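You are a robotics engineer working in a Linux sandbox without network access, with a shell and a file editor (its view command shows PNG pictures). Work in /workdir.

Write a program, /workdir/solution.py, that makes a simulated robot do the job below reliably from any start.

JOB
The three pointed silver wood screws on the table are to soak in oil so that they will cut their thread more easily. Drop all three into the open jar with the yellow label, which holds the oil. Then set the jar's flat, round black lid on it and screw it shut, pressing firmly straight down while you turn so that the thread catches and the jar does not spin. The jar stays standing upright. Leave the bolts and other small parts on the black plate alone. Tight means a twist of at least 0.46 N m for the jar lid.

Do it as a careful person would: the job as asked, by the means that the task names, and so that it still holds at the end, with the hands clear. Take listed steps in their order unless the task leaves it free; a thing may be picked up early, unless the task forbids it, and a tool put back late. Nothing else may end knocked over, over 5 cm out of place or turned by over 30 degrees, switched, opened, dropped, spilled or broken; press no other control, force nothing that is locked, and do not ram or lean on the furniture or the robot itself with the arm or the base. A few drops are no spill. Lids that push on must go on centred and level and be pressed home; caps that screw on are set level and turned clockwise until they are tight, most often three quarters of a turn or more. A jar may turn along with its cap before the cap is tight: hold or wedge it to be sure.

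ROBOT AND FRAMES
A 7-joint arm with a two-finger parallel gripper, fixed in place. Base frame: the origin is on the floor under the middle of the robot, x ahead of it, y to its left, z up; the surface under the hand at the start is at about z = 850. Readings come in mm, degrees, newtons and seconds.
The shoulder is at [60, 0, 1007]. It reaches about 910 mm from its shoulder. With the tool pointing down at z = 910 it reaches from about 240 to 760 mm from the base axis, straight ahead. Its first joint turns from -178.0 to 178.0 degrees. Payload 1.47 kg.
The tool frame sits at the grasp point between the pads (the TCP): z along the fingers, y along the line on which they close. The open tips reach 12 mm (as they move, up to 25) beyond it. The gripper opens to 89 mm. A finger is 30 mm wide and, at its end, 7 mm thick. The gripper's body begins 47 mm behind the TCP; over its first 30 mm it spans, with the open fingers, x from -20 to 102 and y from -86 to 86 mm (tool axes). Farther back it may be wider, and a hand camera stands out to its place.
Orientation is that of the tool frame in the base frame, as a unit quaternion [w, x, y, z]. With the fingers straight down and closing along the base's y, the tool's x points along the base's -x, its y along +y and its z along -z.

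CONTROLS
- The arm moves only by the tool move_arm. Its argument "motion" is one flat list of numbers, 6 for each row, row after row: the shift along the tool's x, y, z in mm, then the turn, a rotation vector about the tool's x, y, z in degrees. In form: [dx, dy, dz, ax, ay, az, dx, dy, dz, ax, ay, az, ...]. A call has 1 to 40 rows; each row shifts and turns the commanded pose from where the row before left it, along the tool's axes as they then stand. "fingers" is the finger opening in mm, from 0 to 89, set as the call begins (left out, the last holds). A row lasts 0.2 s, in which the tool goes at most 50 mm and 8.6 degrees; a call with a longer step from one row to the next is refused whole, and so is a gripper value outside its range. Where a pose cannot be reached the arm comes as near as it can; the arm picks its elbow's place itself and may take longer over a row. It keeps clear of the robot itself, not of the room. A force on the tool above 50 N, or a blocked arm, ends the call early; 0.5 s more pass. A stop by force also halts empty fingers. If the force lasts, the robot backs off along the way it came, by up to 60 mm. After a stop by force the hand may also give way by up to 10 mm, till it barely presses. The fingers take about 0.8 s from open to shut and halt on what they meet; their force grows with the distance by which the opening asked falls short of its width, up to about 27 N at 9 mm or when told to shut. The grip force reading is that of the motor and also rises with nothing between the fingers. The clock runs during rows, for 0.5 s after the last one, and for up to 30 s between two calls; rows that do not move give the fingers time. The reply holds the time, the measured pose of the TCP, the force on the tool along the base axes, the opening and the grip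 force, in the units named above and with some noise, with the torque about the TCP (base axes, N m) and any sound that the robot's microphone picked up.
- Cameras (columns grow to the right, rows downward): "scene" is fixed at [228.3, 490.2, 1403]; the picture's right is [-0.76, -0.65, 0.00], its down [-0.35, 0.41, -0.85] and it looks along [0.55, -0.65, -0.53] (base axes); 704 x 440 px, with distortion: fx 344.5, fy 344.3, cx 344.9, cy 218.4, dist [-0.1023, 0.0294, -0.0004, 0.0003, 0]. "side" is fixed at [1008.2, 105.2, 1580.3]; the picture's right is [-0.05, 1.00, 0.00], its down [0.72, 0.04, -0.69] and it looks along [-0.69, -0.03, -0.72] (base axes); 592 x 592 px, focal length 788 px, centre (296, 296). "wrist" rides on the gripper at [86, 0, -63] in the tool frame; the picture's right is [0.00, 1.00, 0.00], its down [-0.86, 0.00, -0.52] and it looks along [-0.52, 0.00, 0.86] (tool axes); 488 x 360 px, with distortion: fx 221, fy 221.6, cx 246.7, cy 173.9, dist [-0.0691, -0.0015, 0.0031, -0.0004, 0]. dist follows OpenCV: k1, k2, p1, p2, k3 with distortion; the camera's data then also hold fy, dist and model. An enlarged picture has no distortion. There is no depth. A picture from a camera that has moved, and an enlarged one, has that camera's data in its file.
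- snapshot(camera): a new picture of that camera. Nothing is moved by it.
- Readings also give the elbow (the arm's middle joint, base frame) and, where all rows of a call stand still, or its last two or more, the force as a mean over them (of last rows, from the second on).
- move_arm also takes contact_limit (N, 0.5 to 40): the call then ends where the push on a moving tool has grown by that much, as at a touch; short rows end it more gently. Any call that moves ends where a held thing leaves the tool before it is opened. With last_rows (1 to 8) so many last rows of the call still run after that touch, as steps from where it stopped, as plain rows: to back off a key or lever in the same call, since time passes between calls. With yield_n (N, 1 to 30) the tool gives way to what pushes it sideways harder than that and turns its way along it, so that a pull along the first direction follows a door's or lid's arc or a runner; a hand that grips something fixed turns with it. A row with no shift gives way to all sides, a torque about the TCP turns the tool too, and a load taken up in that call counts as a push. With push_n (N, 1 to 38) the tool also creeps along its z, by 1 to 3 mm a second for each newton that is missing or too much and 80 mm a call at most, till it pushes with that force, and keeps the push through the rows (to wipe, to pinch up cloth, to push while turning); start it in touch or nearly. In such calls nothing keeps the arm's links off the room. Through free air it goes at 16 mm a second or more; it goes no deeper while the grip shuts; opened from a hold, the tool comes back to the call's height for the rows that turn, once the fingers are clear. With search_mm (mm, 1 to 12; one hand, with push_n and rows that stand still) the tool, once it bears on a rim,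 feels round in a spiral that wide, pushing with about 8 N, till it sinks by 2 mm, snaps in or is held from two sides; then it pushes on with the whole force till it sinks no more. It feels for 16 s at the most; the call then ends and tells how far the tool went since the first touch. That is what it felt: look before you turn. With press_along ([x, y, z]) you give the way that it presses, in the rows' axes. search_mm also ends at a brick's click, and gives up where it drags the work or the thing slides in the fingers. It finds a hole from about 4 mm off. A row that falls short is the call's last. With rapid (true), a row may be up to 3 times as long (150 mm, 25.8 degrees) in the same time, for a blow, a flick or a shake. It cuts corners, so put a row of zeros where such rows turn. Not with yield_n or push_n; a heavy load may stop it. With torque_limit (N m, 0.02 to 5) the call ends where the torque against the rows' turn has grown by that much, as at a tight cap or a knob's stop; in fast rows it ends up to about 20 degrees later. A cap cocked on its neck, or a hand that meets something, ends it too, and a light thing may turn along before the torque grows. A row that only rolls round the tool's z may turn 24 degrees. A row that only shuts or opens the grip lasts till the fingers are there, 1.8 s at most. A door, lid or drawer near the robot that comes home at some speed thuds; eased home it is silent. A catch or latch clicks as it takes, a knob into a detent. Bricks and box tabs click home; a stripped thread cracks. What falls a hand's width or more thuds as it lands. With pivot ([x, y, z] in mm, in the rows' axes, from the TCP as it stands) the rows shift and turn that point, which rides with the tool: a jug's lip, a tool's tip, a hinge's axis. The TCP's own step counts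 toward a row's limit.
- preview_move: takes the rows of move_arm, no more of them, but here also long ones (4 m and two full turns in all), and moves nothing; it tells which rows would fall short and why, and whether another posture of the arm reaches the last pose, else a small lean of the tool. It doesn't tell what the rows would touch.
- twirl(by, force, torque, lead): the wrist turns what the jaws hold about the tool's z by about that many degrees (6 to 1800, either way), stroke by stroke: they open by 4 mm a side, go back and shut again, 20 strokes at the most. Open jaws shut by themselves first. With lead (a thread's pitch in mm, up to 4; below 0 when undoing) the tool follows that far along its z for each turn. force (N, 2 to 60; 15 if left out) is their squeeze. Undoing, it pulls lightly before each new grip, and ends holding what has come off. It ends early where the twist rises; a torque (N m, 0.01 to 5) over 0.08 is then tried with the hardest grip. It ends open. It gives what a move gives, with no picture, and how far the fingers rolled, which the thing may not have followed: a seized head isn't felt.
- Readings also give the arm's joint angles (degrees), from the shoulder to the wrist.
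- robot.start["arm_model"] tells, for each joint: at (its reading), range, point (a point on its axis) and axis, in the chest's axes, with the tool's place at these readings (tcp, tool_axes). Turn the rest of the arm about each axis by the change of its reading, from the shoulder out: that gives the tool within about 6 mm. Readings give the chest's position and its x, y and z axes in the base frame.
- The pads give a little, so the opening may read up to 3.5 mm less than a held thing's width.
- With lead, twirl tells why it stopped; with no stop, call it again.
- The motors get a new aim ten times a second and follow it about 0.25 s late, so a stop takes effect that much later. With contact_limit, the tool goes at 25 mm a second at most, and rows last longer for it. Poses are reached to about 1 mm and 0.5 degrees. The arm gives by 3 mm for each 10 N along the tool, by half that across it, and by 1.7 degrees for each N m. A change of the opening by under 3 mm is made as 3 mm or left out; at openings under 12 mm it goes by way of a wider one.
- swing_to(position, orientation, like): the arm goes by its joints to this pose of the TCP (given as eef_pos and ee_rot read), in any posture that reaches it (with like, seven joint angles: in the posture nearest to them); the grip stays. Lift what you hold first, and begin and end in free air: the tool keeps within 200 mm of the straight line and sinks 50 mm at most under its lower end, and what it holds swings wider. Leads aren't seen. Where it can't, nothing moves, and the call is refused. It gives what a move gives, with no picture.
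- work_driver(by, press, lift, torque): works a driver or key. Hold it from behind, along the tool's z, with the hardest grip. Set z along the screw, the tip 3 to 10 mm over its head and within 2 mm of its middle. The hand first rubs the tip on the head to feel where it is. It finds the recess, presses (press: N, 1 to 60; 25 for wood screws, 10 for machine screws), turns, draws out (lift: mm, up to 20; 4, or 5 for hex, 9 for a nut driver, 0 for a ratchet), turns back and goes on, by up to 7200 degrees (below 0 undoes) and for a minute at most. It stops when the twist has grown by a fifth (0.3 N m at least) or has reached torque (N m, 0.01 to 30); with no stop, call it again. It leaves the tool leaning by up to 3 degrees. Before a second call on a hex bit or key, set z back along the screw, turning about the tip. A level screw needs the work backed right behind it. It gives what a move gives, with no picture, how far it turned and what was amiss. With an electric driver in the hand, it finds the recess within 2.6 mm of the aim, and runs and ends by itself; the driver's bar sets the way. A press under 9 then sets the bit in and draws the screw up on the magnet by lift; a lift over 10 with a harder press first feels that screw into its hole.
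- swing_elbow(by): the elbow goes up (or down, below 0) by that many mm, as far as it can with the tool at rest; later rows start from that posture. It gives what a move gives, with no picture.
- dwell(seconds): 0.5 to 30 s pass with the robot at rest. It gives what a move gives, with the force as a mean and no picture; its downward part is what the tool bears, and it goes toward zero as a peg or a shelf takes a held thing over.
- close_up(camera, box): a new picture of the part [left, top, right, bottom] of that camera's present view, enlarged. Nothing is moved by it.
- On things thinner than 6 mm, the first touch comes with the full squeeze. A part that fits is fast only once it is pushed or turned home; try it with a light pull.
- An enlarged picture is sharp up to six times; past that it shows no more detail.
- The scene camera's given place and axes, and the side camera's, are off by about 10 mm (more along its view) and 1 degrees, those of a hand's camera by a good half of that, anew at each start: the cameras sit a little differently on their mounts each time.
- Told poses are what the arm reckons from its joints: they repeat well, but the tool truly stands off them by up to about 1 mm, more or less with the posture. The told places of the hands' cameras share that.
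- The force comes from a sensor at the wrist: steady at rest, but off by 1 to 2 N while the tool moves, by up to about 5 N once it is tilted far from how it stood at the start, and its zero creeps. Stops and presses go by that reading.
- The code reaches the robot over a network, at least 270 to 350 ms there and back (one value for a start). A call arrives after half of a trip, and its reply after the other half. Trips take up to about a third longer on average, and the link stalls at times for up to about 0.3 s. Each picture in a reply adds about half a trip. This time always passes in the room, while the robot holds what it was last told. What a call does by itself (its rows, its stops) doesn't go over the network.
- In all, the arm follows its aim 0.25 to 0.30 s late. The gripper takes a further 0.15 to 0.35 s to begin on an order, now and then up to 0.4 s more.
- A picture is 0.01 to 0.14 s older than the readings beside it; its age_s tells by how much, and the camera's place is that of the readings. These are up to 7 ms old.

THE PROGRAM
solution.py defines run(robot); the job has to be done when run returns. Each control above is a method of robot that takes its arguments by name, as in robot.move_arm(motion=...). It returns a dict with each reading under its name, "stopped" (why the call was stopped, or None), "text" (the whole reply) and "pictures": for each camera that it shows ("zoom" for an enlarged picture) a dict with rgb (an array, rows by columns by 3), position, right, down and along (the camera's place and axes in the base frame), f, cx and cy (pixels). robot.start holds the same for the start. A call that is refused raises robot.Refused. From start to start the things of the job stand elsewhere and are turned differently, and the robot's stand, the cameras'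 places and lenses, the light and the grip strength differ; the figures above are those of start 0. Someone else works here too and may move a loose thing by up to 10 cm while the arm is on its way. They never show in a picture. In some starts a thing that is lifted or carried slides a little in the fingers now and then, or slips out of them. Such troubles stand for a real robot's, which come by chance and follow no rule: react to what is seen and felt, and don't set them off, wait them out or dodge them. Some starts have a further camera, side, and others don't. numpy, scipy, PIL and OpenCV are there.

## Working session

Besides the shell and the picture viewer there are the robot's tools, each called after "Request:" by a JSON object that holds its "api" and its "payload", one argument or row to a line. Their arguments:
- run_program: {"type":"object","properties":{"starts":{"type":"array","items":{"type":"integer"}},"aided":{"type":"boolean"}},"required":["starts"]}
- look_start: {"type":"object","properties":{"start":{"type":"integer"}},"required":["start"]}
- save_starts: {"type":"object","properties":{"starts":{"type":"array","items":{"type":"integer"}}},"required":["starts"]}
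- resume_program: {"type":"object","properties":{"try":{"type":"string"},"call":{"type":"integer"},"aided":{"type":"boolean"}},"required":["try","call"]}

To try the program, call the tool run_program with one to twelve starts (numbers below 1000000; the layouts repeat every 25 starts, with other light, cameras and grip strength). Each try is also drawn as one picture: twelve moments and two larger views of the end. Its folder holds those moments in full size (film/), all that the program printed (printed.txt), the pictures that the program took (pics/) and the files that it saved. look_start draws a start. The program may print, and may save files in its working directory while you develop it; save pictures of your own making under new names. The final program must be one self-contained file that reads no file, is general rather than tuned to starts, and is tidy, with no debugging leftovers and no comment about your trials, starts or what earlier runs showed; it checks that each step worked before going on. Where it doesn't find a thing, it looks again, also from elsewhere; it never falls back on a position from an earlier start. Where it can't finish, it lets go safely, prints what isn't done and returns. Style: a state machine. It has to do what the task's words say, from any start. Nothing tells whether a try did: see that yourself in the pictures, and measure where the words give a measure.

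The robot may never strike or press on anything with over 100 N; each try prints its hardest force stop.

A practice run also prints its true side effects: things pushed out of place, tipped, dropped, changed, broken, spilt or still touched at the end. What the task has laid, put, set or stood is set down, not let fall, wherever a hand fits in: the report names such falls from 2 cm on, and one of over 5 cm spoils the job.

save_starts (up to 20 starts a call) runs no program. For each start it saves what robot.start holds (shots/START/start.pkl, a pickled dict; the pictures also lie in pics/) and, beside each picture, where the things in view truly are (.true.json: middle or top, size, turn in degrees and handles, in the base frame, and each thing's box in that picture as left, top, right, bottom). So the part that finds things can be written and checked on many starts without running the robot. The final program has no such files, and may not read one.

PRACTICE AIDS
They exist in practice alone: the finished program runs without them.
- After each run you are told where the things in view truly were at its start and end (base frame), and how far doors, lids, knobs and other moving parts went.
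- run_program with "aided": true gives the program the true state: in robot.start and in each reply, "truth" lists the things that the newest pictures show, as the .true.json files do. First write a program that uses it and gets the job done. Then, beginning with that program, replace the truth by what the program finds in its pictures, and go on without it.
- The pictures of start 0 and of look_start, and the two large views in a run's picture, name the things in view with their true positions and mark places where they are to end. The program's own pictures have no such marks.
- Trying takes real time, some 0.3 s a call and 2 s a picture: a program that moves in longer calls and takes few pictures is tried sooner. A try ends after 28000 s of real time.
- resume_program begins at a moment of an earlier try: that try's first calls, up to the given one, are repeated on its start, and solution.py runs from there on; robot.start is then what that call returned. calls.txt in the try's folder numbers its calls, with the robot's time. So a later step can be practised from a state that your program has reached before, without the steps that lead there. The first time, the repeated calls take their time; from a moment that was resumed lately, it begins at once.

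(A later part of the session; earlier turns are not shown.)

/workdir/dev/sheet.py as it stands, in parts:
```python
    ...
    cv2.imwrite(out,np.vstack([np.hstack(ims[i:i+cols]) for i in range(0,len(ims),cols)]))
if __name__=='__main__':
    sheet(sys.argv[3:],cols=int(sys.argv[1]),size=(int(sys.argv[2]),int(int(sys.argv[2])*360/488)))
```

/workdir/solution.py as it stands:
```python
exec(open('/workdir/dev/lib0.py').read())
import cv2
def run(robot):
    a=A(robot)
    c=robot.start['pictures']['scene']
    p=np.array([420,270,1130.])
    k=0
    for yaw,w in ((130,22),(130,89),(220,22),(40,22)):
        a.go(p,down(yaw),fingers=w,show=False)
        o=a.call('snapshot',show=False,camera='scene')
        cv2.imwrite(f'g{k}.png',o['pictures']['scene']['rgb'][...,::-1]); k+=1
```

View /workdir/dev/t.png

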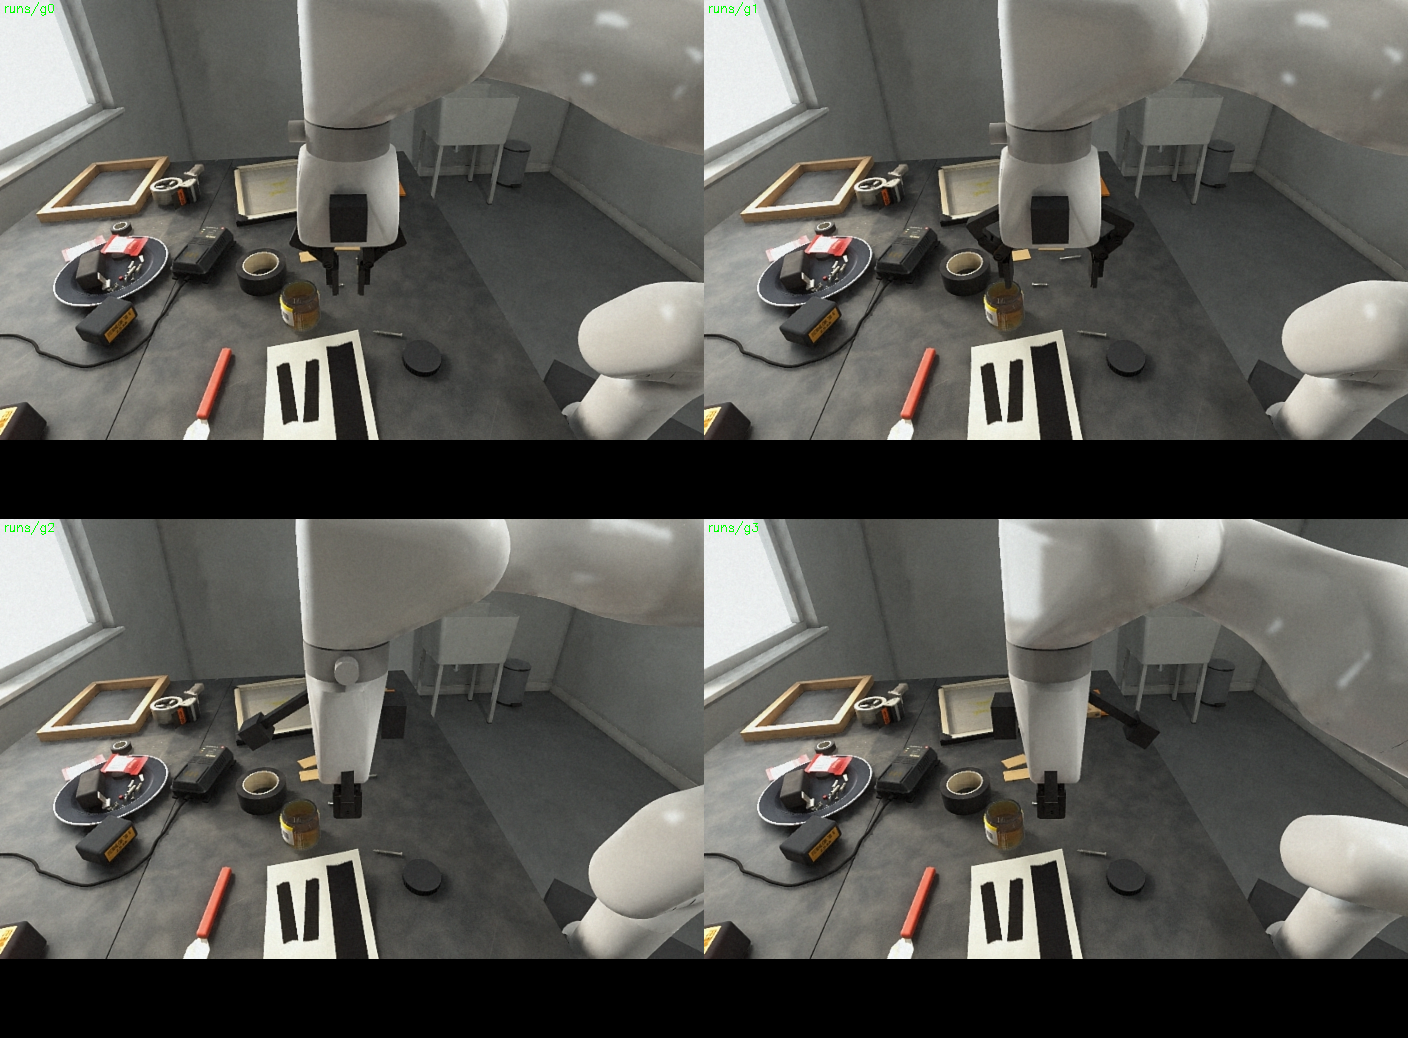

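```bash
cd /workdir
cat > dev/motion0.py <<'EOF'
import numpy as np, cv2, pickle
from scipy.spatial.transform import Rotation
SHOULDER=np.array([60.,0.]); TABLE=850.
def rot(v): return Rotation.from_rotvec(np.asarray(v,float),degrees=True).as_matrix()
def rotvec(m): return Rotation.from_matrix(m).as_rotvec(degrees=True)
def heading(a): return np.array([np.cos(np.radians(a)),np.sin(np.radians(a))])
def bearing(v): return float(np.degrees(np.arctan2(v[1],v[0])))
def azimuth(p): return bearing(np.asarray(p)[:2]-SHOULDER)
def orientation(yaw,lean=(0,0)):
    return rot([lean[1],-lean[0],0])@rot([0,0,yaw])@np.diag([-1.,1,-1])
class Arm:
    def __init__(s,robot): s.robot=robot; s.reply=robot.start
    @property
    def p(s): return np.array(s.reply['eef_pos'],float)
    @property
    def R(s):
        w,x,y,z=s.reply['ee_rot']; return Rotation.from_quat([x,y,z,w]).as_matrix()
    def angles(s):
        z=s.R[:,2]; t=np.degrees(np.arccos(np.clip(-z[2],-1,1)))
        lean=t*z[:2]/max(np.hypot(*z[:2]),1e-9)
        x=rot([-lean[1],lean[0],0])@s.R[:,0]
        yaw=bearing(-x); guess=azimuth(s.p)+180-s.reply['joint angles'][6]
        return yaw+360*round((guess-yaw)/360),lean
    def move(s,rows,**k):
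        s.reply=s.robot.move_arm(motion=[float(v) for v in np.ravel(rows)],**k); return s.reply
    def path(s,p,yaw,lean,step=45):
        y0,l0=s.angles(); p0=s.p; p=np.asarray(p,float); lean=np.asarray(lean,float)
        pol=lambda q:np.array([np.hypot(*(q[:2]-SHOULDER)),azimuth(q),q[2]])
        a,b=pol(p0),pol(p)
        L=np.linalg.norm((b-a)*[1,np.radians(max(a[0],b[0])),1])
        n=int(np.ceil(max(L/step,np.hypot(yaw-y0,np.linalg.norm(lean-l0))/7.5,1)))
        rows=[];P,R=p0,s.R
        for t in np.arange(1,n+1)/n:
            r,az,z=a+t*(b-a); Q=np.r_[SHOULDER+r*heading(az),z]; S=orientation(y0+t*(yaw-y0),l0+t*(lean-l0))
            rows.append(np.r_[R.T@(Q-P),rotvec(R.T@S)]); P,R=Q,S
        return np.array(rows)
    def go(s,p,yaw,lean=(0,0),**k):
        for i in range(3):
            rows=s.path(p,yaw,lean); s.move(rows[:40],**k)
            if len(rows)<=40: break
        e=np.linalg.norm(s.p-p),np.linalg.norm(rotvec(s.R.T@orientation(yaw,lean)))
        if e[0]>3 or e[1]>2: print('short',np.round(p),round(yaw),np.round(lean),np.round(e,1),s.reply['stopped'],s.reply['joint angles'])
EOF
cat > dev/collect.py <<'EOF'
exec(open('/workdir/dev/motion0.py').read())
def run(robot):
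    a=Arm(robot); D=[]; things={}
    def note(o):
        for t in o['truth']:
            if 'centre' in t: things[(t['name'],tuple(t['centre']))]=t
    def shot(tag,box=None):
        o=robot.close_up(camera='wrist',box=box) if box else robot.snapshot(camera='wrist')
        note(o); D.append(dict(tag=tag,pic=list(o['pictures'].values())[0],p=a.p,R=a.R,w=a.reply['gripper_width'],box=box))
    def view(target,dist,yaw,pitch,**k):
        lean=-pitch*heading(yaw); R=orientation(yaw,lean)
        a.go(np.array(target,float)-dist*(R@[-0.52,0,0.854])-R@[86,0,-63.],yaw,lean,**k)
    note(robot.start)
    for az in (0,-35,35,70):
        view([*(SHOULDER+480*heading(az)),850],420,az+180,31)
        shot(('survey',az))
        for box in ([0,0,280,207],[208,0,488,207],[0,153,280,360],[208,153,488,360]): shot(('quad',az),box)
    get=lambda n:[t for (m,c),t in things.items() if m==n]
    mid=[124,85,364,262]
    for i,t in enumerate(get('wood screw')):
        c=t['centre']; az=azimuth(c)
        view(c,200,az+180,31,fingers=22); shot(('screw',i,'top'),mid)
        yaw=az+90+(t['yaw']-az-90)%180
        if np.hypot(c[0]-60,c[1])<660:
            a.go([c[0],c[1],965],yaw) if min(np.hypot(c[0]-j['centre'][0],c[1]-j['centre'][1]) for j in get('ink jar'))>150 else a.go([c[0],c[1],1000],yaw)
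            shot(('screw',i,'hover'),mid); a.go(a.p+[0,0,50],yaw)
    for t in get('jar lid'):
        c=np.array(t['centre'])+[0,0,8]; az=azimuth(c)
        for rel,pitch,d in ((180,31,200),(90,0,190),(270,0,190),(180,0,300),(120,31,300),(240,31,180)):
            view(c,d,az+rel,pitch,fingers=89); shot(('lid',rel,pitch,d),[84,56,404,292])
    a.go([*a.p[:2],1050],azimuth(a.p)+180)
    for t in get('ink jar'):
        c=np.array(t['centre'])+[0,0,45]; az=azimuth(c)
        for rel,pitch,d in ((180,31,200),(180,45,160),(180,60,220),(180,15,220)):
            view(c,d,az+rel,pitch); shot(('jar',rel,pitch,d),[84,56,404,292])
    pickle.dump(dict(shots=D,things=list(things.values())),open('data.pkl','wb'))
EOF
cp dev/collect.py solution.py
```

```text
(no output)
```

Request:
{"api": "run_program", "payload": {
  "starts": [0,9,12],
  "aided": true
}}

```text
start 0: the program ran to its end; ended at 92 s after 60 calls; force stops 0; side effects: none; picture: runs/025_start0/film.png
truly, at the start (base frame, mm): wood screw middle [618.0, -42.0, 854.0], turned -128.0 degrees; ink jar middle [604.0, 194.0, 895.0], turned 85.0 degrees; wood screw middle [448.0, 118.0, 854.0], turned 28.0 degrees; wood screw middle [612.0, 78.0, 854.0], turned -138.0 degrees; jar lid middle [368.0, 127.0, 857.0], turned -45.0 degrees
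truly, at the end (base frame, mm): wood screw middle [618.0, -42.0, 854.0], turned -128.0 degrees; ink jar middle [604.0, 194.0, 895.0], turned 85.0 degrees; wood screw middle [448.0, 118.0, 854.0], turned 28.0 degrees; wood screw middle [612.0, 78.0, 854.0], turned -138.0 degrees; cloth tape roll middle [757.0, 170.0, 874.0], turned -45.0 degrees; short tape strip middle [478.0, 295.0, 855.0], its own corners [[432.0, 327.0, 851.0], [505.0, 247.0, 866.0], [523.0, 263.0, 863.0], [450.0, 343.0, 852.0]], 100% lying open; short tape strip middle [508.0, 324.0, 852.0], its own corners [[456.0, 347.0, 852.0], [545.0, 283.0, 860.0], [559.0, 302.0, 857.0], [470.0, 366.0, 852.0]], 100% lying open; cardboard spacer middle [727.0, 37.0, 852.0], turned -37.0 degrees; ink spatula middle [590.0, 421.0, 857.0], turned 127.0 degrees; release paper middle [424.0, 333.0, 859.0], its own corners [[254.0, 375.0, 863.0], [478.0, 172.0, 893.0], [595.0, 291.0, 862.0], [372.0, 494.0, 887.0]], 100% lying open; long tape strip middle [391.0, 300.0, 857.0], its own corners [[273.0, 377.0, 860.0], [476.0, 192.0, 883.0], [509.0, 225.0, 874.0], [306.0, 411.0, 864.0]], 100% lying open; jar lid middle [368.0, 127.0, 857.0], turned -45.0 degrees; cardboard spacer middle [769.0, -2.0, 852.0], turned -20.0 degrees; cardboard spacer middle [687.0, -51.0, 852.0], turned -51.0 degrees; short tape strip middle [410.0, 416.0, 856.0], its own corners [[364.0, 447.0, 868.0], [438.0, 368.0, 851.0], [456.0, 385.0, 851.0], [382.0, 462.0, 871.0]], 100% lying open; short tape strip middle [380.0, 387.0, 854.0], its own corners [[329.0, 411.0, 861.0], [416.0, 344.0, 852.0], [430.0, 363.0, 851.0], [345.0, 429.0, 865.0]], 100% lying open

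start 9: the program ran to its end; ended at 78 s after 54 calls; force stops 0; side effects: none; picture: runs/025_start9/film.png
truly, at the start (base frame, mm): wood screw middle [341.0, 9.0, 854.0], turned 28.0 degrees; ink jar middle [616.0, 158.0, 895.0], turned 68.0 degrees; wood screw middle [727.0, 46.0, 854.0], turned 11.0 degrees; wood screw middle [736.0, -358.0, 854.0], turned -92.0 degrees; jar lid middle [403.0, 92.0, 857.0], turned -45.0 degrees; long tape strip middle [426.0, 265.0, 857.0], its own corners [[308.0, 341.0, 860.0], [511.0, 156.0, 883.0], [544.0, 189.0, 874.0], [341.0, 376.0, 864.0]], 100% lying open; release paper middle [460.0, 298.0, 859.0], its own corners [[289.0, 340.0, 863.0], [513.0, 137.0, 893.0], [631.0, 255.0, 862.0], [407.0, 459.0, 887.0]], 100% lying open; short tape strip middle [513.0, 260.0, 855.0], its own corners [[468.0, 292.0, 851.0], [541.0, 212.0, 866.0], [559.0, 228.0, 863.0], [485.0, 308.0, 852.0]], 100% lying open; short tape strip middle [415.0, 351.0, 854.0], its own corners [[365.0, 375.0, 861.0], [451.0, 308.0, 852.0], [466.0, 327.0, 851.0], [380.0, 394.0, 865.0]], 100% lying open; short tape strip middle [543.0, 289.0, 852.0], its own corners [[491.0, 312.0, 852.0], [580.0, 248.0, 860.0], [594.0, 267.0, 857.0], [505.0, 331.0, 852.0]], 100% lying open; short tape strip middle [445.0, 381.0, 856.0], its own corners [[399.0, 411.0, 868.0], [473.0, 333.0, 851.0], [491.0, 349.0, 851.0], [417.0, 427.0, 871.0]], 100% lying open
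truly, at the end (base frame, mm): wood screw middle [341.0, 9.0, 854.0], turned 28.0 degrees; ink jar middle [616.0, 158.0, 895.0], turned 68.0 degrees; wood screw middle [727.0, 46.0, 854.0], turned 11.0 degrees; wood screw middle [736.0, -358.0, 854.0], turned -92.0 degrees; short tape strip middle [513.0, 260.0, 855.0], its own corners [[468.0, 292.0, 851.0], [541.0, 212.0, 866.0], [559.0, 228.0, 863.0], [485.0, 308.0, 852.0]], 100% lying open; short tape strip middle [543.0, 289.0, 852.0], its own corners [[491.0, 312.0, 852.0], [580.0, 248.0, 860.0], [594.0, 267.0, 857.0], [505.0, 331.0, 852.0]], 100% lying open; cloth tape roll middle [792.0, 135.0, 874.0], turned -45.0 degrees; release paper middle [460.0, 298.0, 859.0], its own corners [[289.0, 340.0, 863.0], [513.0, 137.0, 893.0], [631.0, 255.0, 862.0], [407.0, 459.0, 887.0]], 100% lying open; jar lid middle [403.0, 92.0, 857.0], turned -45.0 degrees; long tape strip middle [426.0, 265.0, 857.0], its own corners [[308.0, 341.0, 860.0], [511.0, 156.0, 883.0], [544.0, 189.0, 874.0], [341.0, 376.0, 864.0]], 100% lying open; ink spatula middle [626.0, 386.0, 857.0], turned 127.0 degrees; cardboard spacer middle [762.0, 2.0, 852.0], turned -37.0 degrees; cardboard spacer middle [723.0, -86.0, 852.0], turned -51.0 degrees; cardboard spacer middle [804.0, -37.0, 852.0], turned -20.0 degrees; short tape strip middle [415.0, 351.0, 854.0], its own corners [[365.0, 375.0, 861.0], [451.0, 308.0, 852.0], [466.0, 327.0, 851.0], [380.0, 394.0, 865.0]], 100% lying open; short tape strip middle [445.0, 381.0, 856.0], its own corners [[399.0, 411.0, 868.0], [473.0, 333.0, 851.0], [491.0, 349.0, 851.0], [417.0, 427.0, 871.0]], 100% lying open

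start 12: the program ran to its end; ended at 84 s after 60 calls; force stops 0; side effects: none; picture: runs/025_start12/film.png
truly, at the start (base frame, mm): wood screw middle [93.0, 444.0, 854.0], turned 93.0 degrees; ink jar middle [413.0, 549.0, 895.0], turned 82.0 degrees; wood screw middle [410.0, 260.0, 854.0], turned 55.0 degrees; wood screw middle [559.0, 335.0, 854.0], turned -54.0 degrees
truly, at the end (base frame, mm): wood screw middle [93.0, 444.0, 854.0], turned 93.0 degrees; ink jar middle [413.0, 549.0, 895.0], turned 82.0 degrees; wood screw middle [410.0, 260.0, 854.0], turned 55.0 degrees; wood screw middle [559.0, 335.0, 854.0], turned -54.0 degrees; cardboard spacer middle [515.0, 532.0, 852.0], turned -37.0 degrees; cardboard spacer middle [475.0, 444.0, 852.0], turned -51.0 degrees; cloth tape roll middle [544.0, 665.0, 874.0], turned -45.0 degrees; cardboard spacer middle [556.0, 493.0, 852.0], turned -20.0 degrees; cardboard spacer middle [518.0, 408.0, 852.0], turned -33.0 degrees; jar lid middle [155.0, 622.0, 857.0], turned -45.0 degrees; short tape strip middle [266.0, 790.0, 855.0], its own corners [[220.0, 822.0, 851.0], [293.0, 742.0, 866.0], [311.0, 758.0, 863.0], [238.0, 838.0, 852.0]], 100% lying open; short tape strip middle [295.0, 819.0, 852.0], its own corners [[244.0, 842.0, 852.0], [332.0, 778.0, 860.0], [347.0, 797.0, 857.0], [258.0, 861.0, 852.0]], 100% lying open; battery charger middle [711.0, 715.0, 879.0], turned -59.0 degrees; long tape strip middle [179.0, 795.0, 857.0], its own corners [[60.0, 872.0, 860.0], [263.0, 686.0, 883.0], [297.0, 720.0, 874.0], [93.0, 906.0, 864.0]], 100% lying open; release paper middle [212.0, 828.0, 859.0], its own corners [[41.0, 870.0, 863.0], [265.0, 667.0, 893.0], [383.0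, 785.0, 862.0], [159.0, 989.0, 887.0]], 100% lying open; ink spatula middle [378.0, 916.0, 857.0], turned 127.0 degrees
short [378. 236. 956.] 217 [25. 18.] [3.4 0.6] None [25.1, -33.7, 13.7, 161.1, 17.4, 21.0, -12.0]
short [149. 582. 967.] 261 [ 5. 31.] [3.1 0.3] None [43.3, 7.6, 38.2, 122.5, -11.6, 20.6, 8.3]
short [ 166.  691. 1058.] 261 [-0. -0.] [48.5 34.3] None [75.3, 56.8, 30.1, 24.2, -25.6, 101.7, -28.3]
```

```bash
cd /workdir; mkdir -p data; for s in 0 9 12; do cp runs/025_start$s/data.pkl data/$s.pkl; done
cat > dev/show.py <<'EOF'
import sys,pickle,cv2,numpy as np
def sheet(ims,cols,out='/workdir/dev/t.png',w=None):
    h=max(i.shape[0] for i in ims); W=max(i.shape[1] for i in ims)
    S=np.zeros((h*((len(ims)+cols-1)//cols),W*cols,3),np.uint8)
    for k,i in enumerate(ims):
        if i.ndim==2: i=np.dstack([i]*3)
        S[k//cols*h:k//cols*h+i.shape[0],k%cols*W:k%cols*W+i.shape[1]]=np.clip(i,0,255)
    if w: S=cv2.resize(S,(w,int(S.shape[0]*w/S.shape[1])),interpolation=cv2.INTER_AREA)
    cv2.imwrite(out,S[...,::-1])
def label(im,t):
    im=np.ascontiguousarray(np.clip(im,0,255).astype(np.uint8))
    if im.ndim==2: im=np.dstack([im]*3).copy()
    cv2.putText(im,str(t),(2,12),0,0.42,(0,255,0),1); return im
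if __name__=='__main__':
    ims=[]
    for s in sys.argv[1].split(','):
        for d in pickle.load(open(f'/workdir/data/{s}.pkl','rb'))['shots']:
            if d['tag'][0] in sys.argv[2].split(','): ims.append(label(d['pic']['rgb'],(s,)+d['tag']))
    sheet(ims,int(sys.argv[3]),w=int(sys.argv[4]) if len(sys.argv)>4 else None)
EOF
python3 dev/show.py 0,9,12 survey 4
```

```text
(no output)
```

View /workdir/dev/t.png

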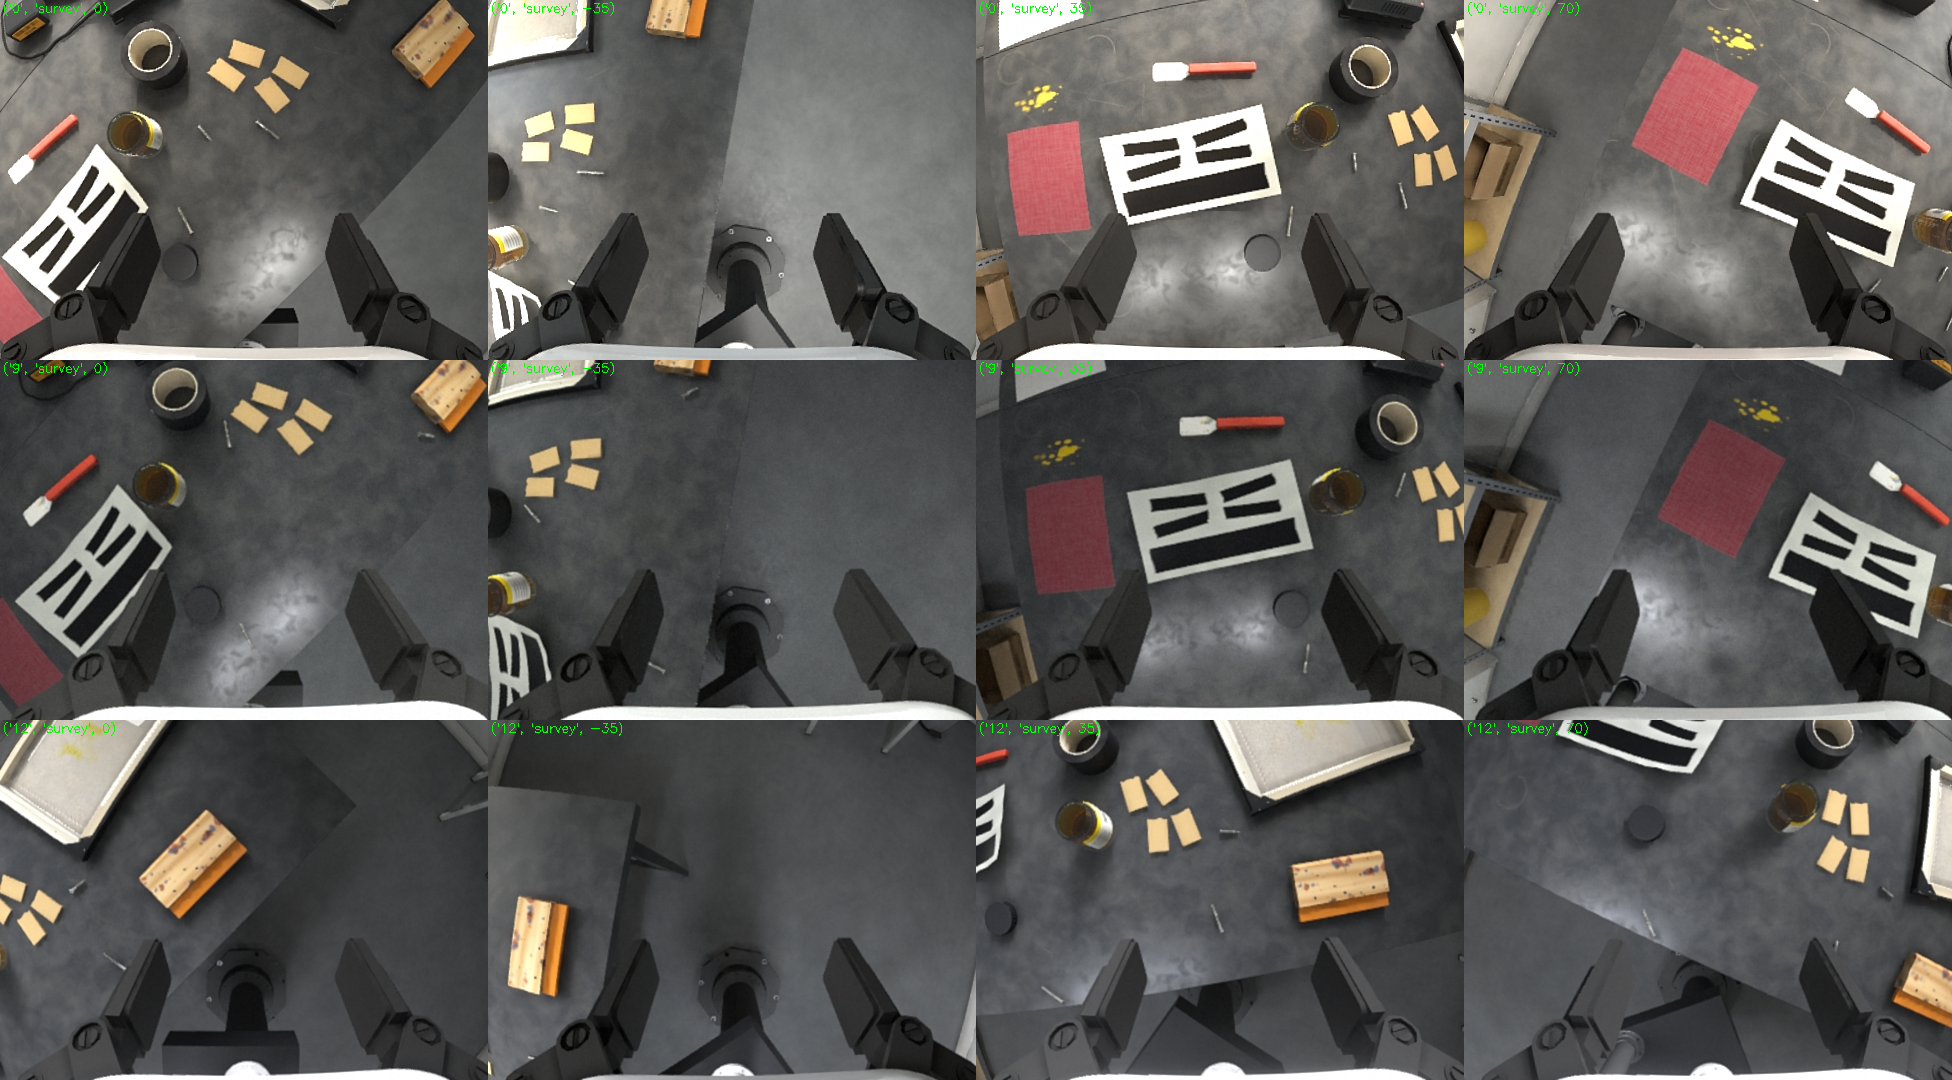

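```bash
cd /workdir; python3 dev/show.py 0,9,12 screw 4
```

```text
(no output)
```

View /workdir/dev/t.png

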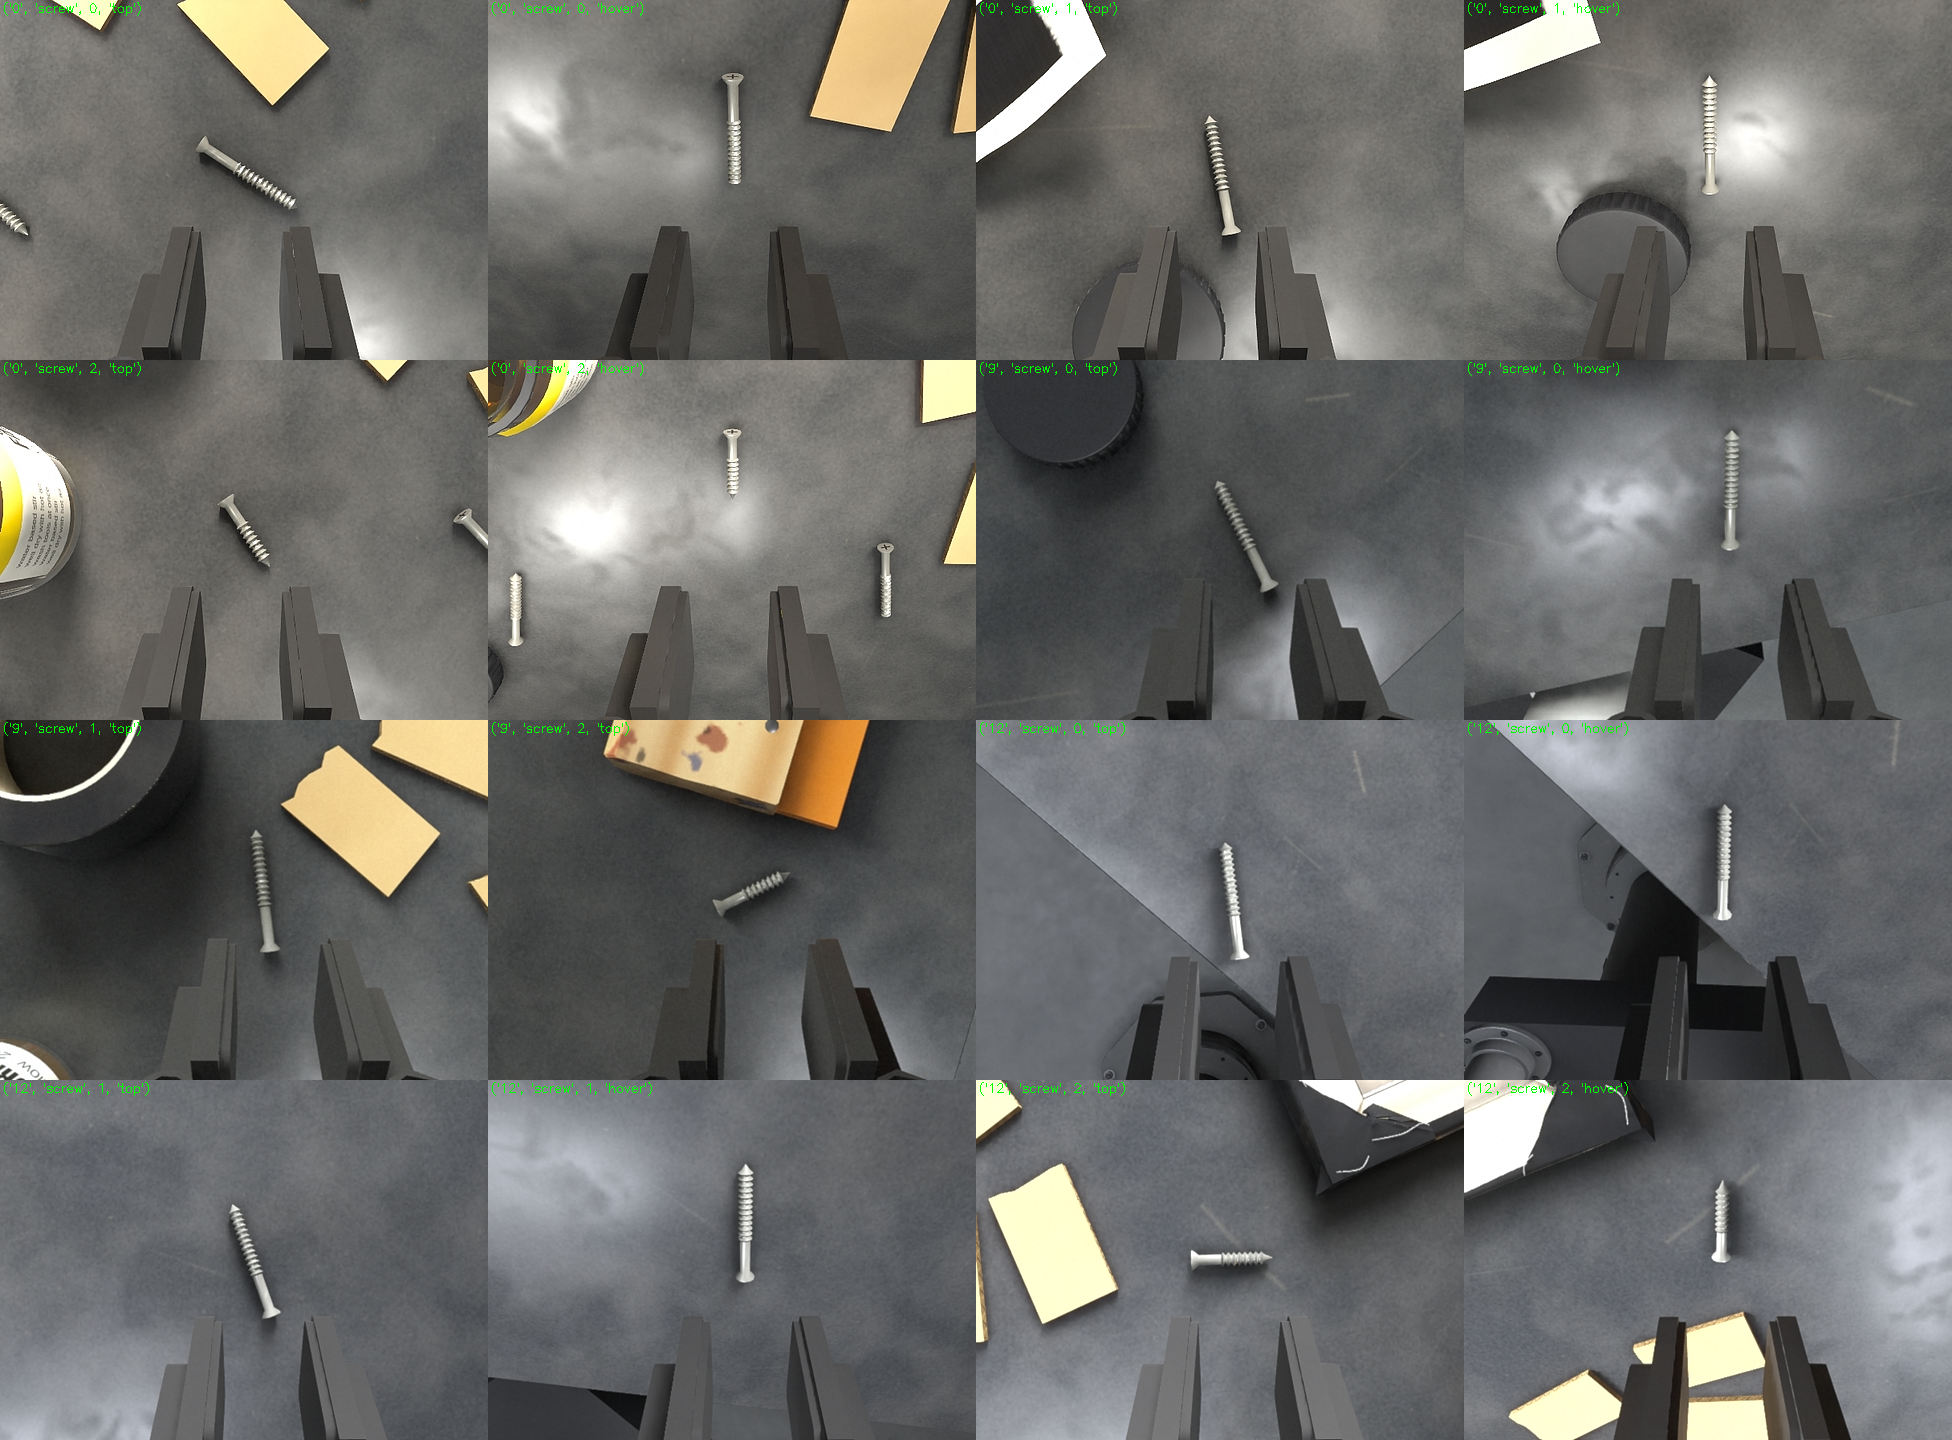

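```bash
cd /workdir; python3 dev/show.py 0,9,12 lid,jar 5 2000
```

```text
(no output)
```

View /workdir/dev/t.png

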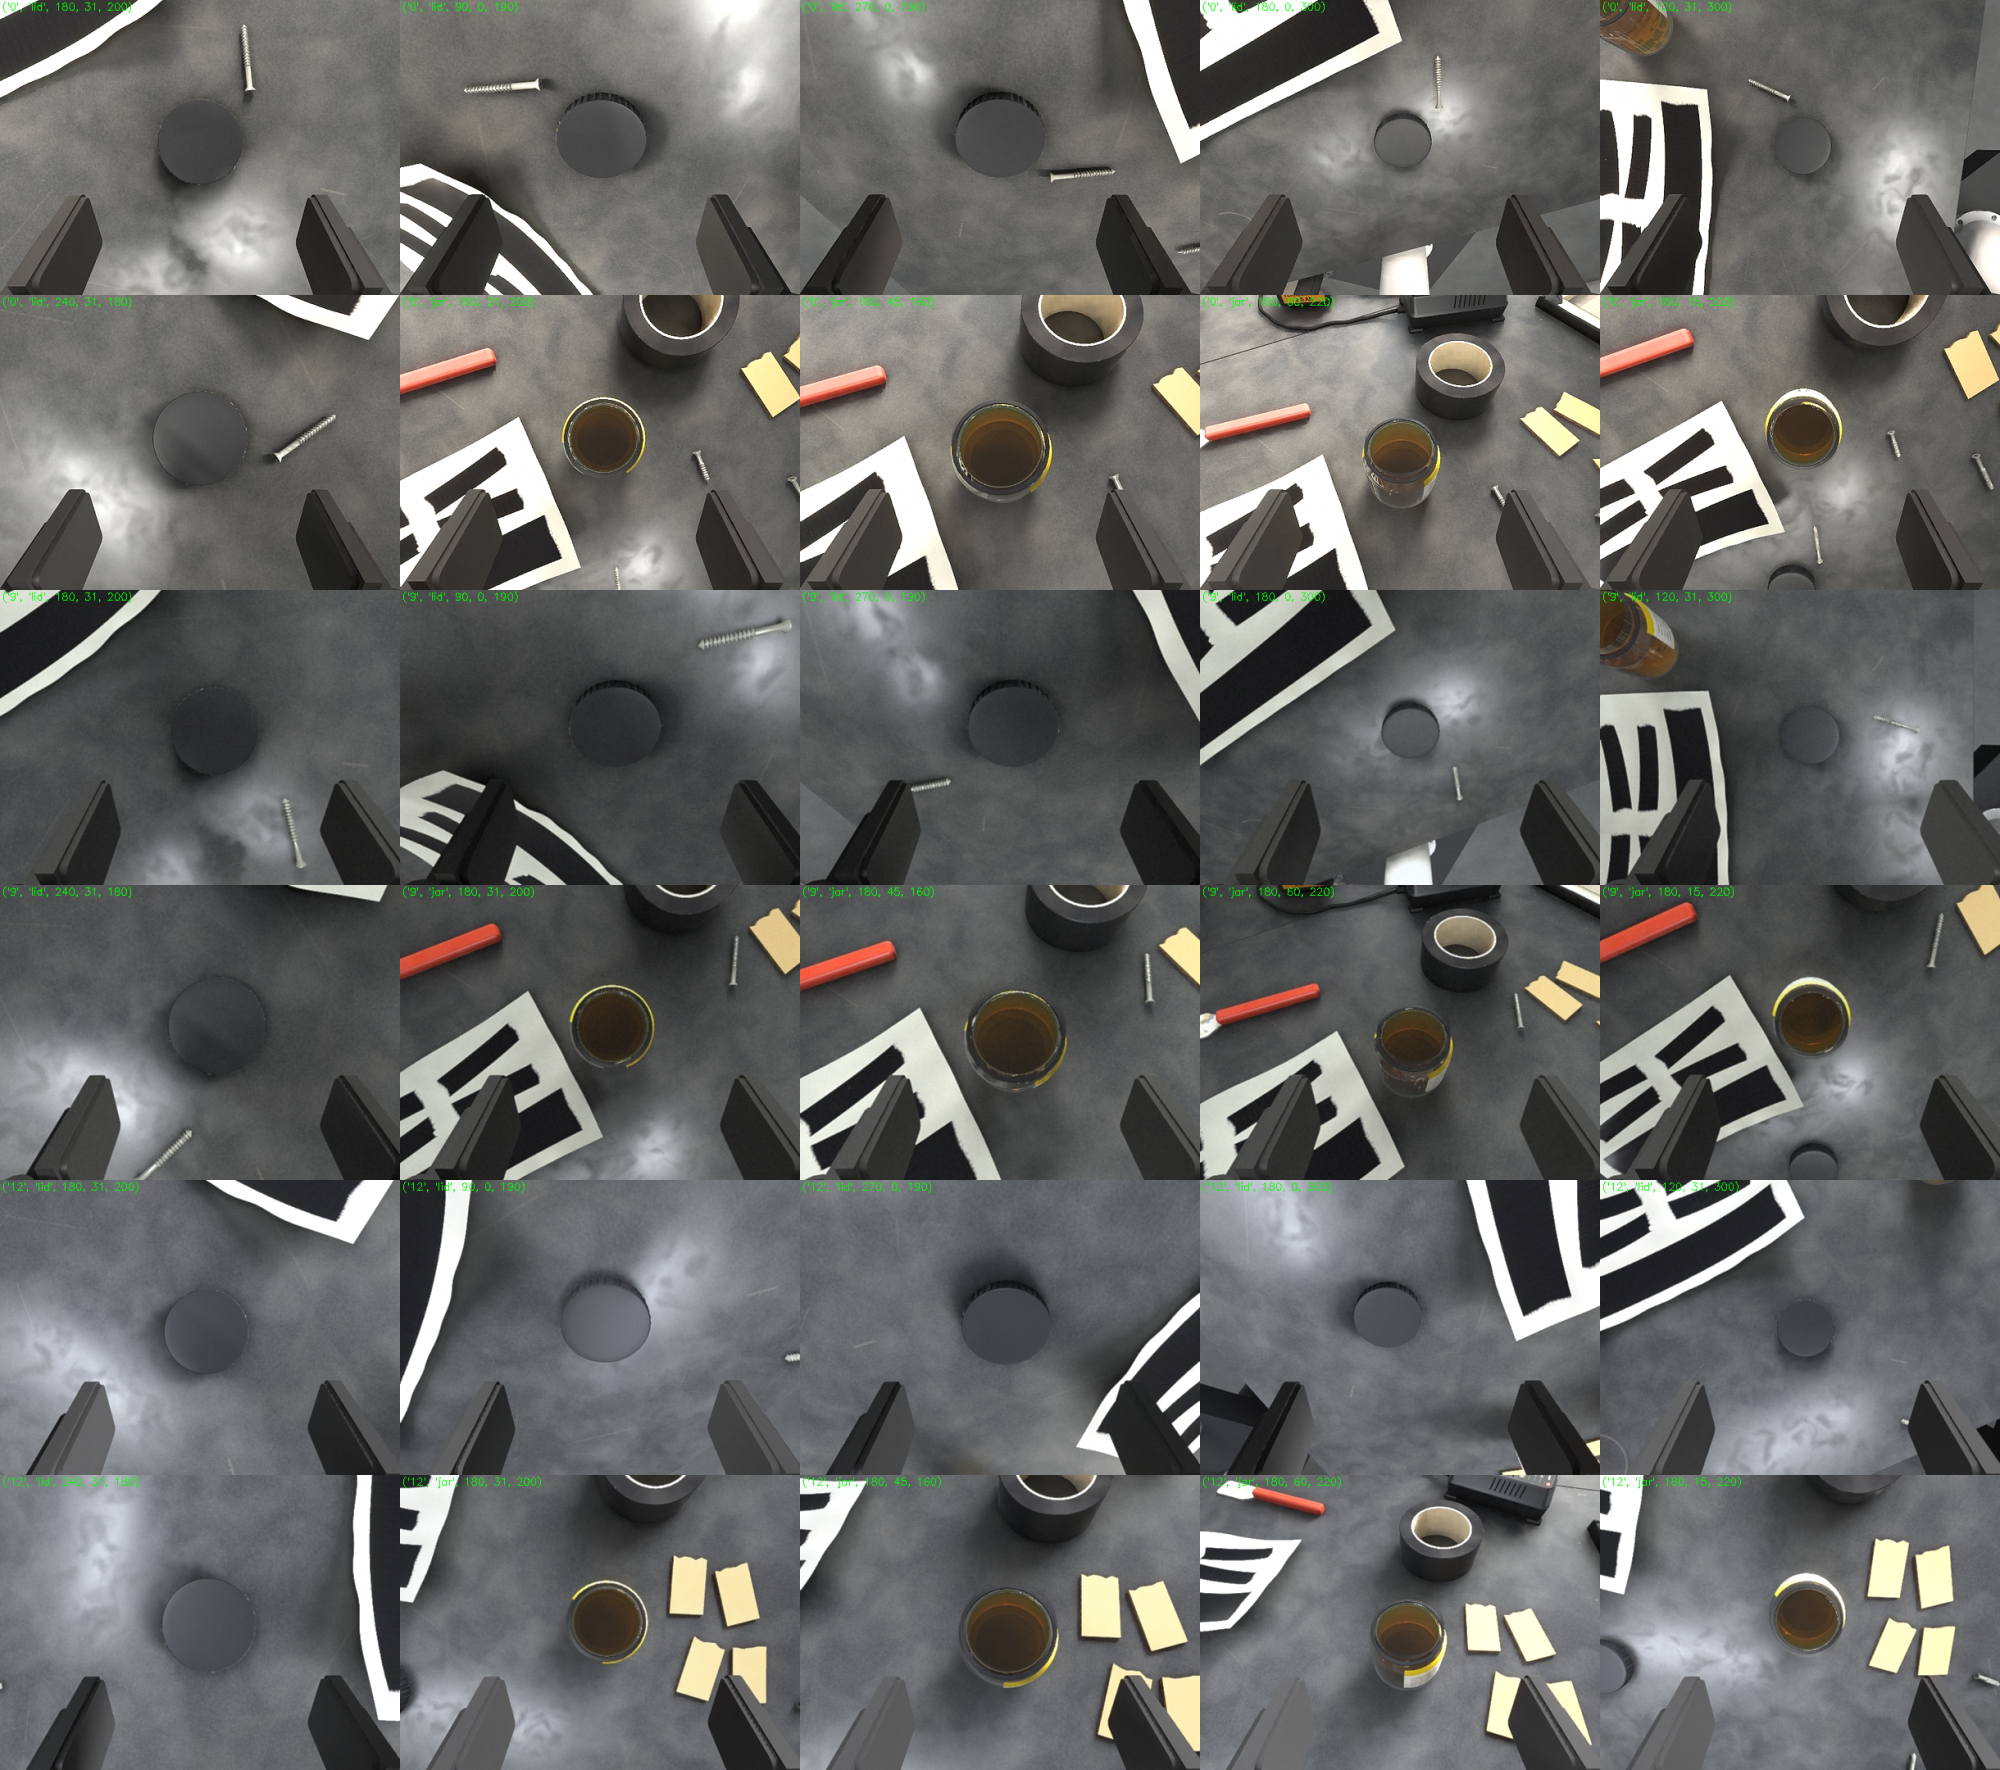

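```bash
cd /workdir
ls runs/025_start0/pics | head; cat runs/025_start0/pics/*010*.json | head -c 900; echo; python3 - <<'EOF'
import pickle,numpy as np
for s in (0,9,12):
    D=pickle.load(open(f'/workdir/data/{s}.pkl','rb'))
    for d in D['shots']:
        if d['tag'][0] in('jar',) or d['tag']==('quad',0): 
            p=d['pic']; print(s,d['tag'],p['rgb'].shape,p['f'],p['cx'],p['cy'],np.round(p['position']),np.round(p['along'],2),p['rgb'][175:185,240:250].mean((0,1)).round(),np.median(p['rgb'].reshape(-1,3),0))
print(p.keys())
EOF
```

```text
000_scene.json
000_scene.png
000_side.json
000_side.png
000_wrist.json
000_wrist.png
003_wrist.json
003_wrist.png
004_zoom.json
004_zoom.png
{"position": [455.4, -275.7, 1268.7], "right": [-0.5745, -0.8185, -0.0065], "down": [-0.8185, 0.5745, -0.0033], "along": [0.0064, 0.0035, -1.0], "f": 221.0, "cx": 246.7, "cy": 173.9, "fy": 221.6, "dist": [-0.0691, -0.0015, 0.0031, -0.0004, 0], "model": "radial", "age_s": 0.023}
0 ('quad', 0) (360, 488, 3) 291.0 439.5 312.2 [ 5.430e+02 -1.000e+00  1.271e+03] [-0. -0. -1.] [166. 162. 155.] [135. 132. 126.]
0 ('quad', 0) (360, 488, 3) 296.5 57.2 311.3 [ 5.44e+02 -1.00e+00  1.27e+03] [-0. -0. -1.] [92. 93. 92.] [116. 116. 111.]
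0 ('quad', 0) (360, 488, 3) 299.1 439.3 33.4 [ 5.44e+02 -1.00e+00  1.27e+03] [-0. -0. -1.] [43. 42. 40.] [103.  95.  94.]
0 ('quad', 0) (360, 488, 3) 303.2 57.4 33.7 [ 5.44e+02 -1.00e+00  1.27e+03] [-0. -0. -1.] [47. 46. 45.] [90. 91. 89.]
0 ('jar', 180, 31, 200) (360, 488, 3) 313.7 248.1 181.3 [ 604.  197. 1141.] [ 0.   -0.01 -1.  ] [53. 44. 35.] [109. 106. 101.]
0 ('jar', 180, 45, 160) (360, 488, 3) 313.7 248.1 181.3 [ 570.  181. 1095.] [ 0.23  0.08 -0.97] [62. 49. 36.] [110. 107. 102.]
0 ('jar', 180, 60, 220) (360, 488, 3) 313.7 248.1 181.3 [ 505.  159. 1133.] [ 0.46  0.16 -0.88] [100.  70.  39.] [120. 117. 112.]
0 ('jar', 180, 15, 220) (360, 488, 3) 313.7 248.1 181.3 [ 662.  216. 1151.] [-0.26 -0.09 -0.96] [60. 46. 32.] [104. 102.  97.]
9 ('quad', 0) (360, 488, 3) 291.0 439.5 312.2 [ 542.   -0. 1270.] [-0.  0. -1.] [108. 110. 110.] [90. 92. 91.]
9 ('quad', 0) (360, 488, 3) 296.5 57.2 311.3 [ 542.   -0. 1270.] [-0.  0. -1.] [96. 98. 96.] [87. 89. 89.]
9 ('quad', 0) (360, 488, 3) 299.1 439.3 33.4 [ 542.   -0. 1270.] [-0.  0. -1.] [53. 54. 52.] [60. 54. 54.]
9 ('quad', 0) (360, 488, 3) 303.2 57.4 33.7 [ 542.   -0. 1270.] [-0.  0. -1.] [42. 42. 41.] [73. 75. 76.]
9 ('jar', 180, 31, 200) (360, 488, 3) 313.7 248.1 181.3 [ 618.  159. 1140.] [-0. -0. -1.] [42. 33. 24.] [72. 73. 72.]
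9 ('jar', 180, 45, 160) (360, 488, 3) 313.7 248.1 181.3 [ 580.  148. 1096.] [ 0.23  0.07 -0.97] [55. 43. 29.] [83. 84. 82.]
9 ('jar', 180, 60, 220) (360, 488, 3) 313.7 248.1 181.3 [ 515.  130. 1134.] [ 0.46  0.13 -0.88] [71. 48. 26.] [75. 77. 75.]
9 ('jar', 180, 15, 220) (360, 488, 3) 313.7 248.1 181.3 [ 676.  175. 1151.] [-0.26 -0.08 -0.96] [53. 39. 24.] [75. 76. 75.]
12 ('quad', 0) (360, 488, 3) 291.0 439.5 312.2 [ 5.43e+02 -1.00e+00  1.27e+03] [-0.01  0.   -1.  ] [244. 241. 233.] [88. 90. 91.]
12 ('quad', 0) (360, 488, 3) 296.5 57.2 311.3 [ 5.43e+02 -1.00e+00  1.27e+03] [-0.01  0.   -1.  ] [82. 83. 84.] [76. 77. 77.]
12 ('quad', 0) (360, 488, 3) 299.1 439.3 33.4 [ 5.43e+02 -1.00e+00  1.27e+03] [-0.01  0.   -1.  ] [81. 82. 84.] [77. 79. 81.]
12 ('quad', 0) (360, 488, 3) 303.2 57.4 33.7 [ 5.43e+02 -1.00e+00  1.27e+03] [-0.01  0.   -1.  ] [53. 53. 53.] [64. 65. 66.]
12 ('jar', 180, 31, 200) (360, 488, 3) 313.7 248.1 181.3 [ 414.  550. 1141.] [-0.   -0.01 -1.  ] [52. 42. 33.] [101. 102. 105.]
12 ('jar', 180, 45, 160) (360, 488, 3) 313.7 248.1 181.3 [ 394.  517. 1095.] [ 0.13  0.21 -0.97] [55. 44. 33.] [100. 102. 105.]
12 ('jar', 180, 60, 220) (360, 488, 3) 313.7 248.1 181.3 [ 356.  460. 1133.] [ 0.26  0.4  -0.88] [96. 68. 39.] [114. 115. 118.]
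12 ('jar', 180, 15, 220) (360, 488, 3) 313.7 248.1 181.3 [ 447.  600. 1152.] [-0.15 -0.23 -0.96] [65. 51. 37.] [111. 113. 116.]
dict_keys(['position', 'right', 'down', 'along', 'f', 'cx', 'cy', 'age_s', 'rgb'])
```

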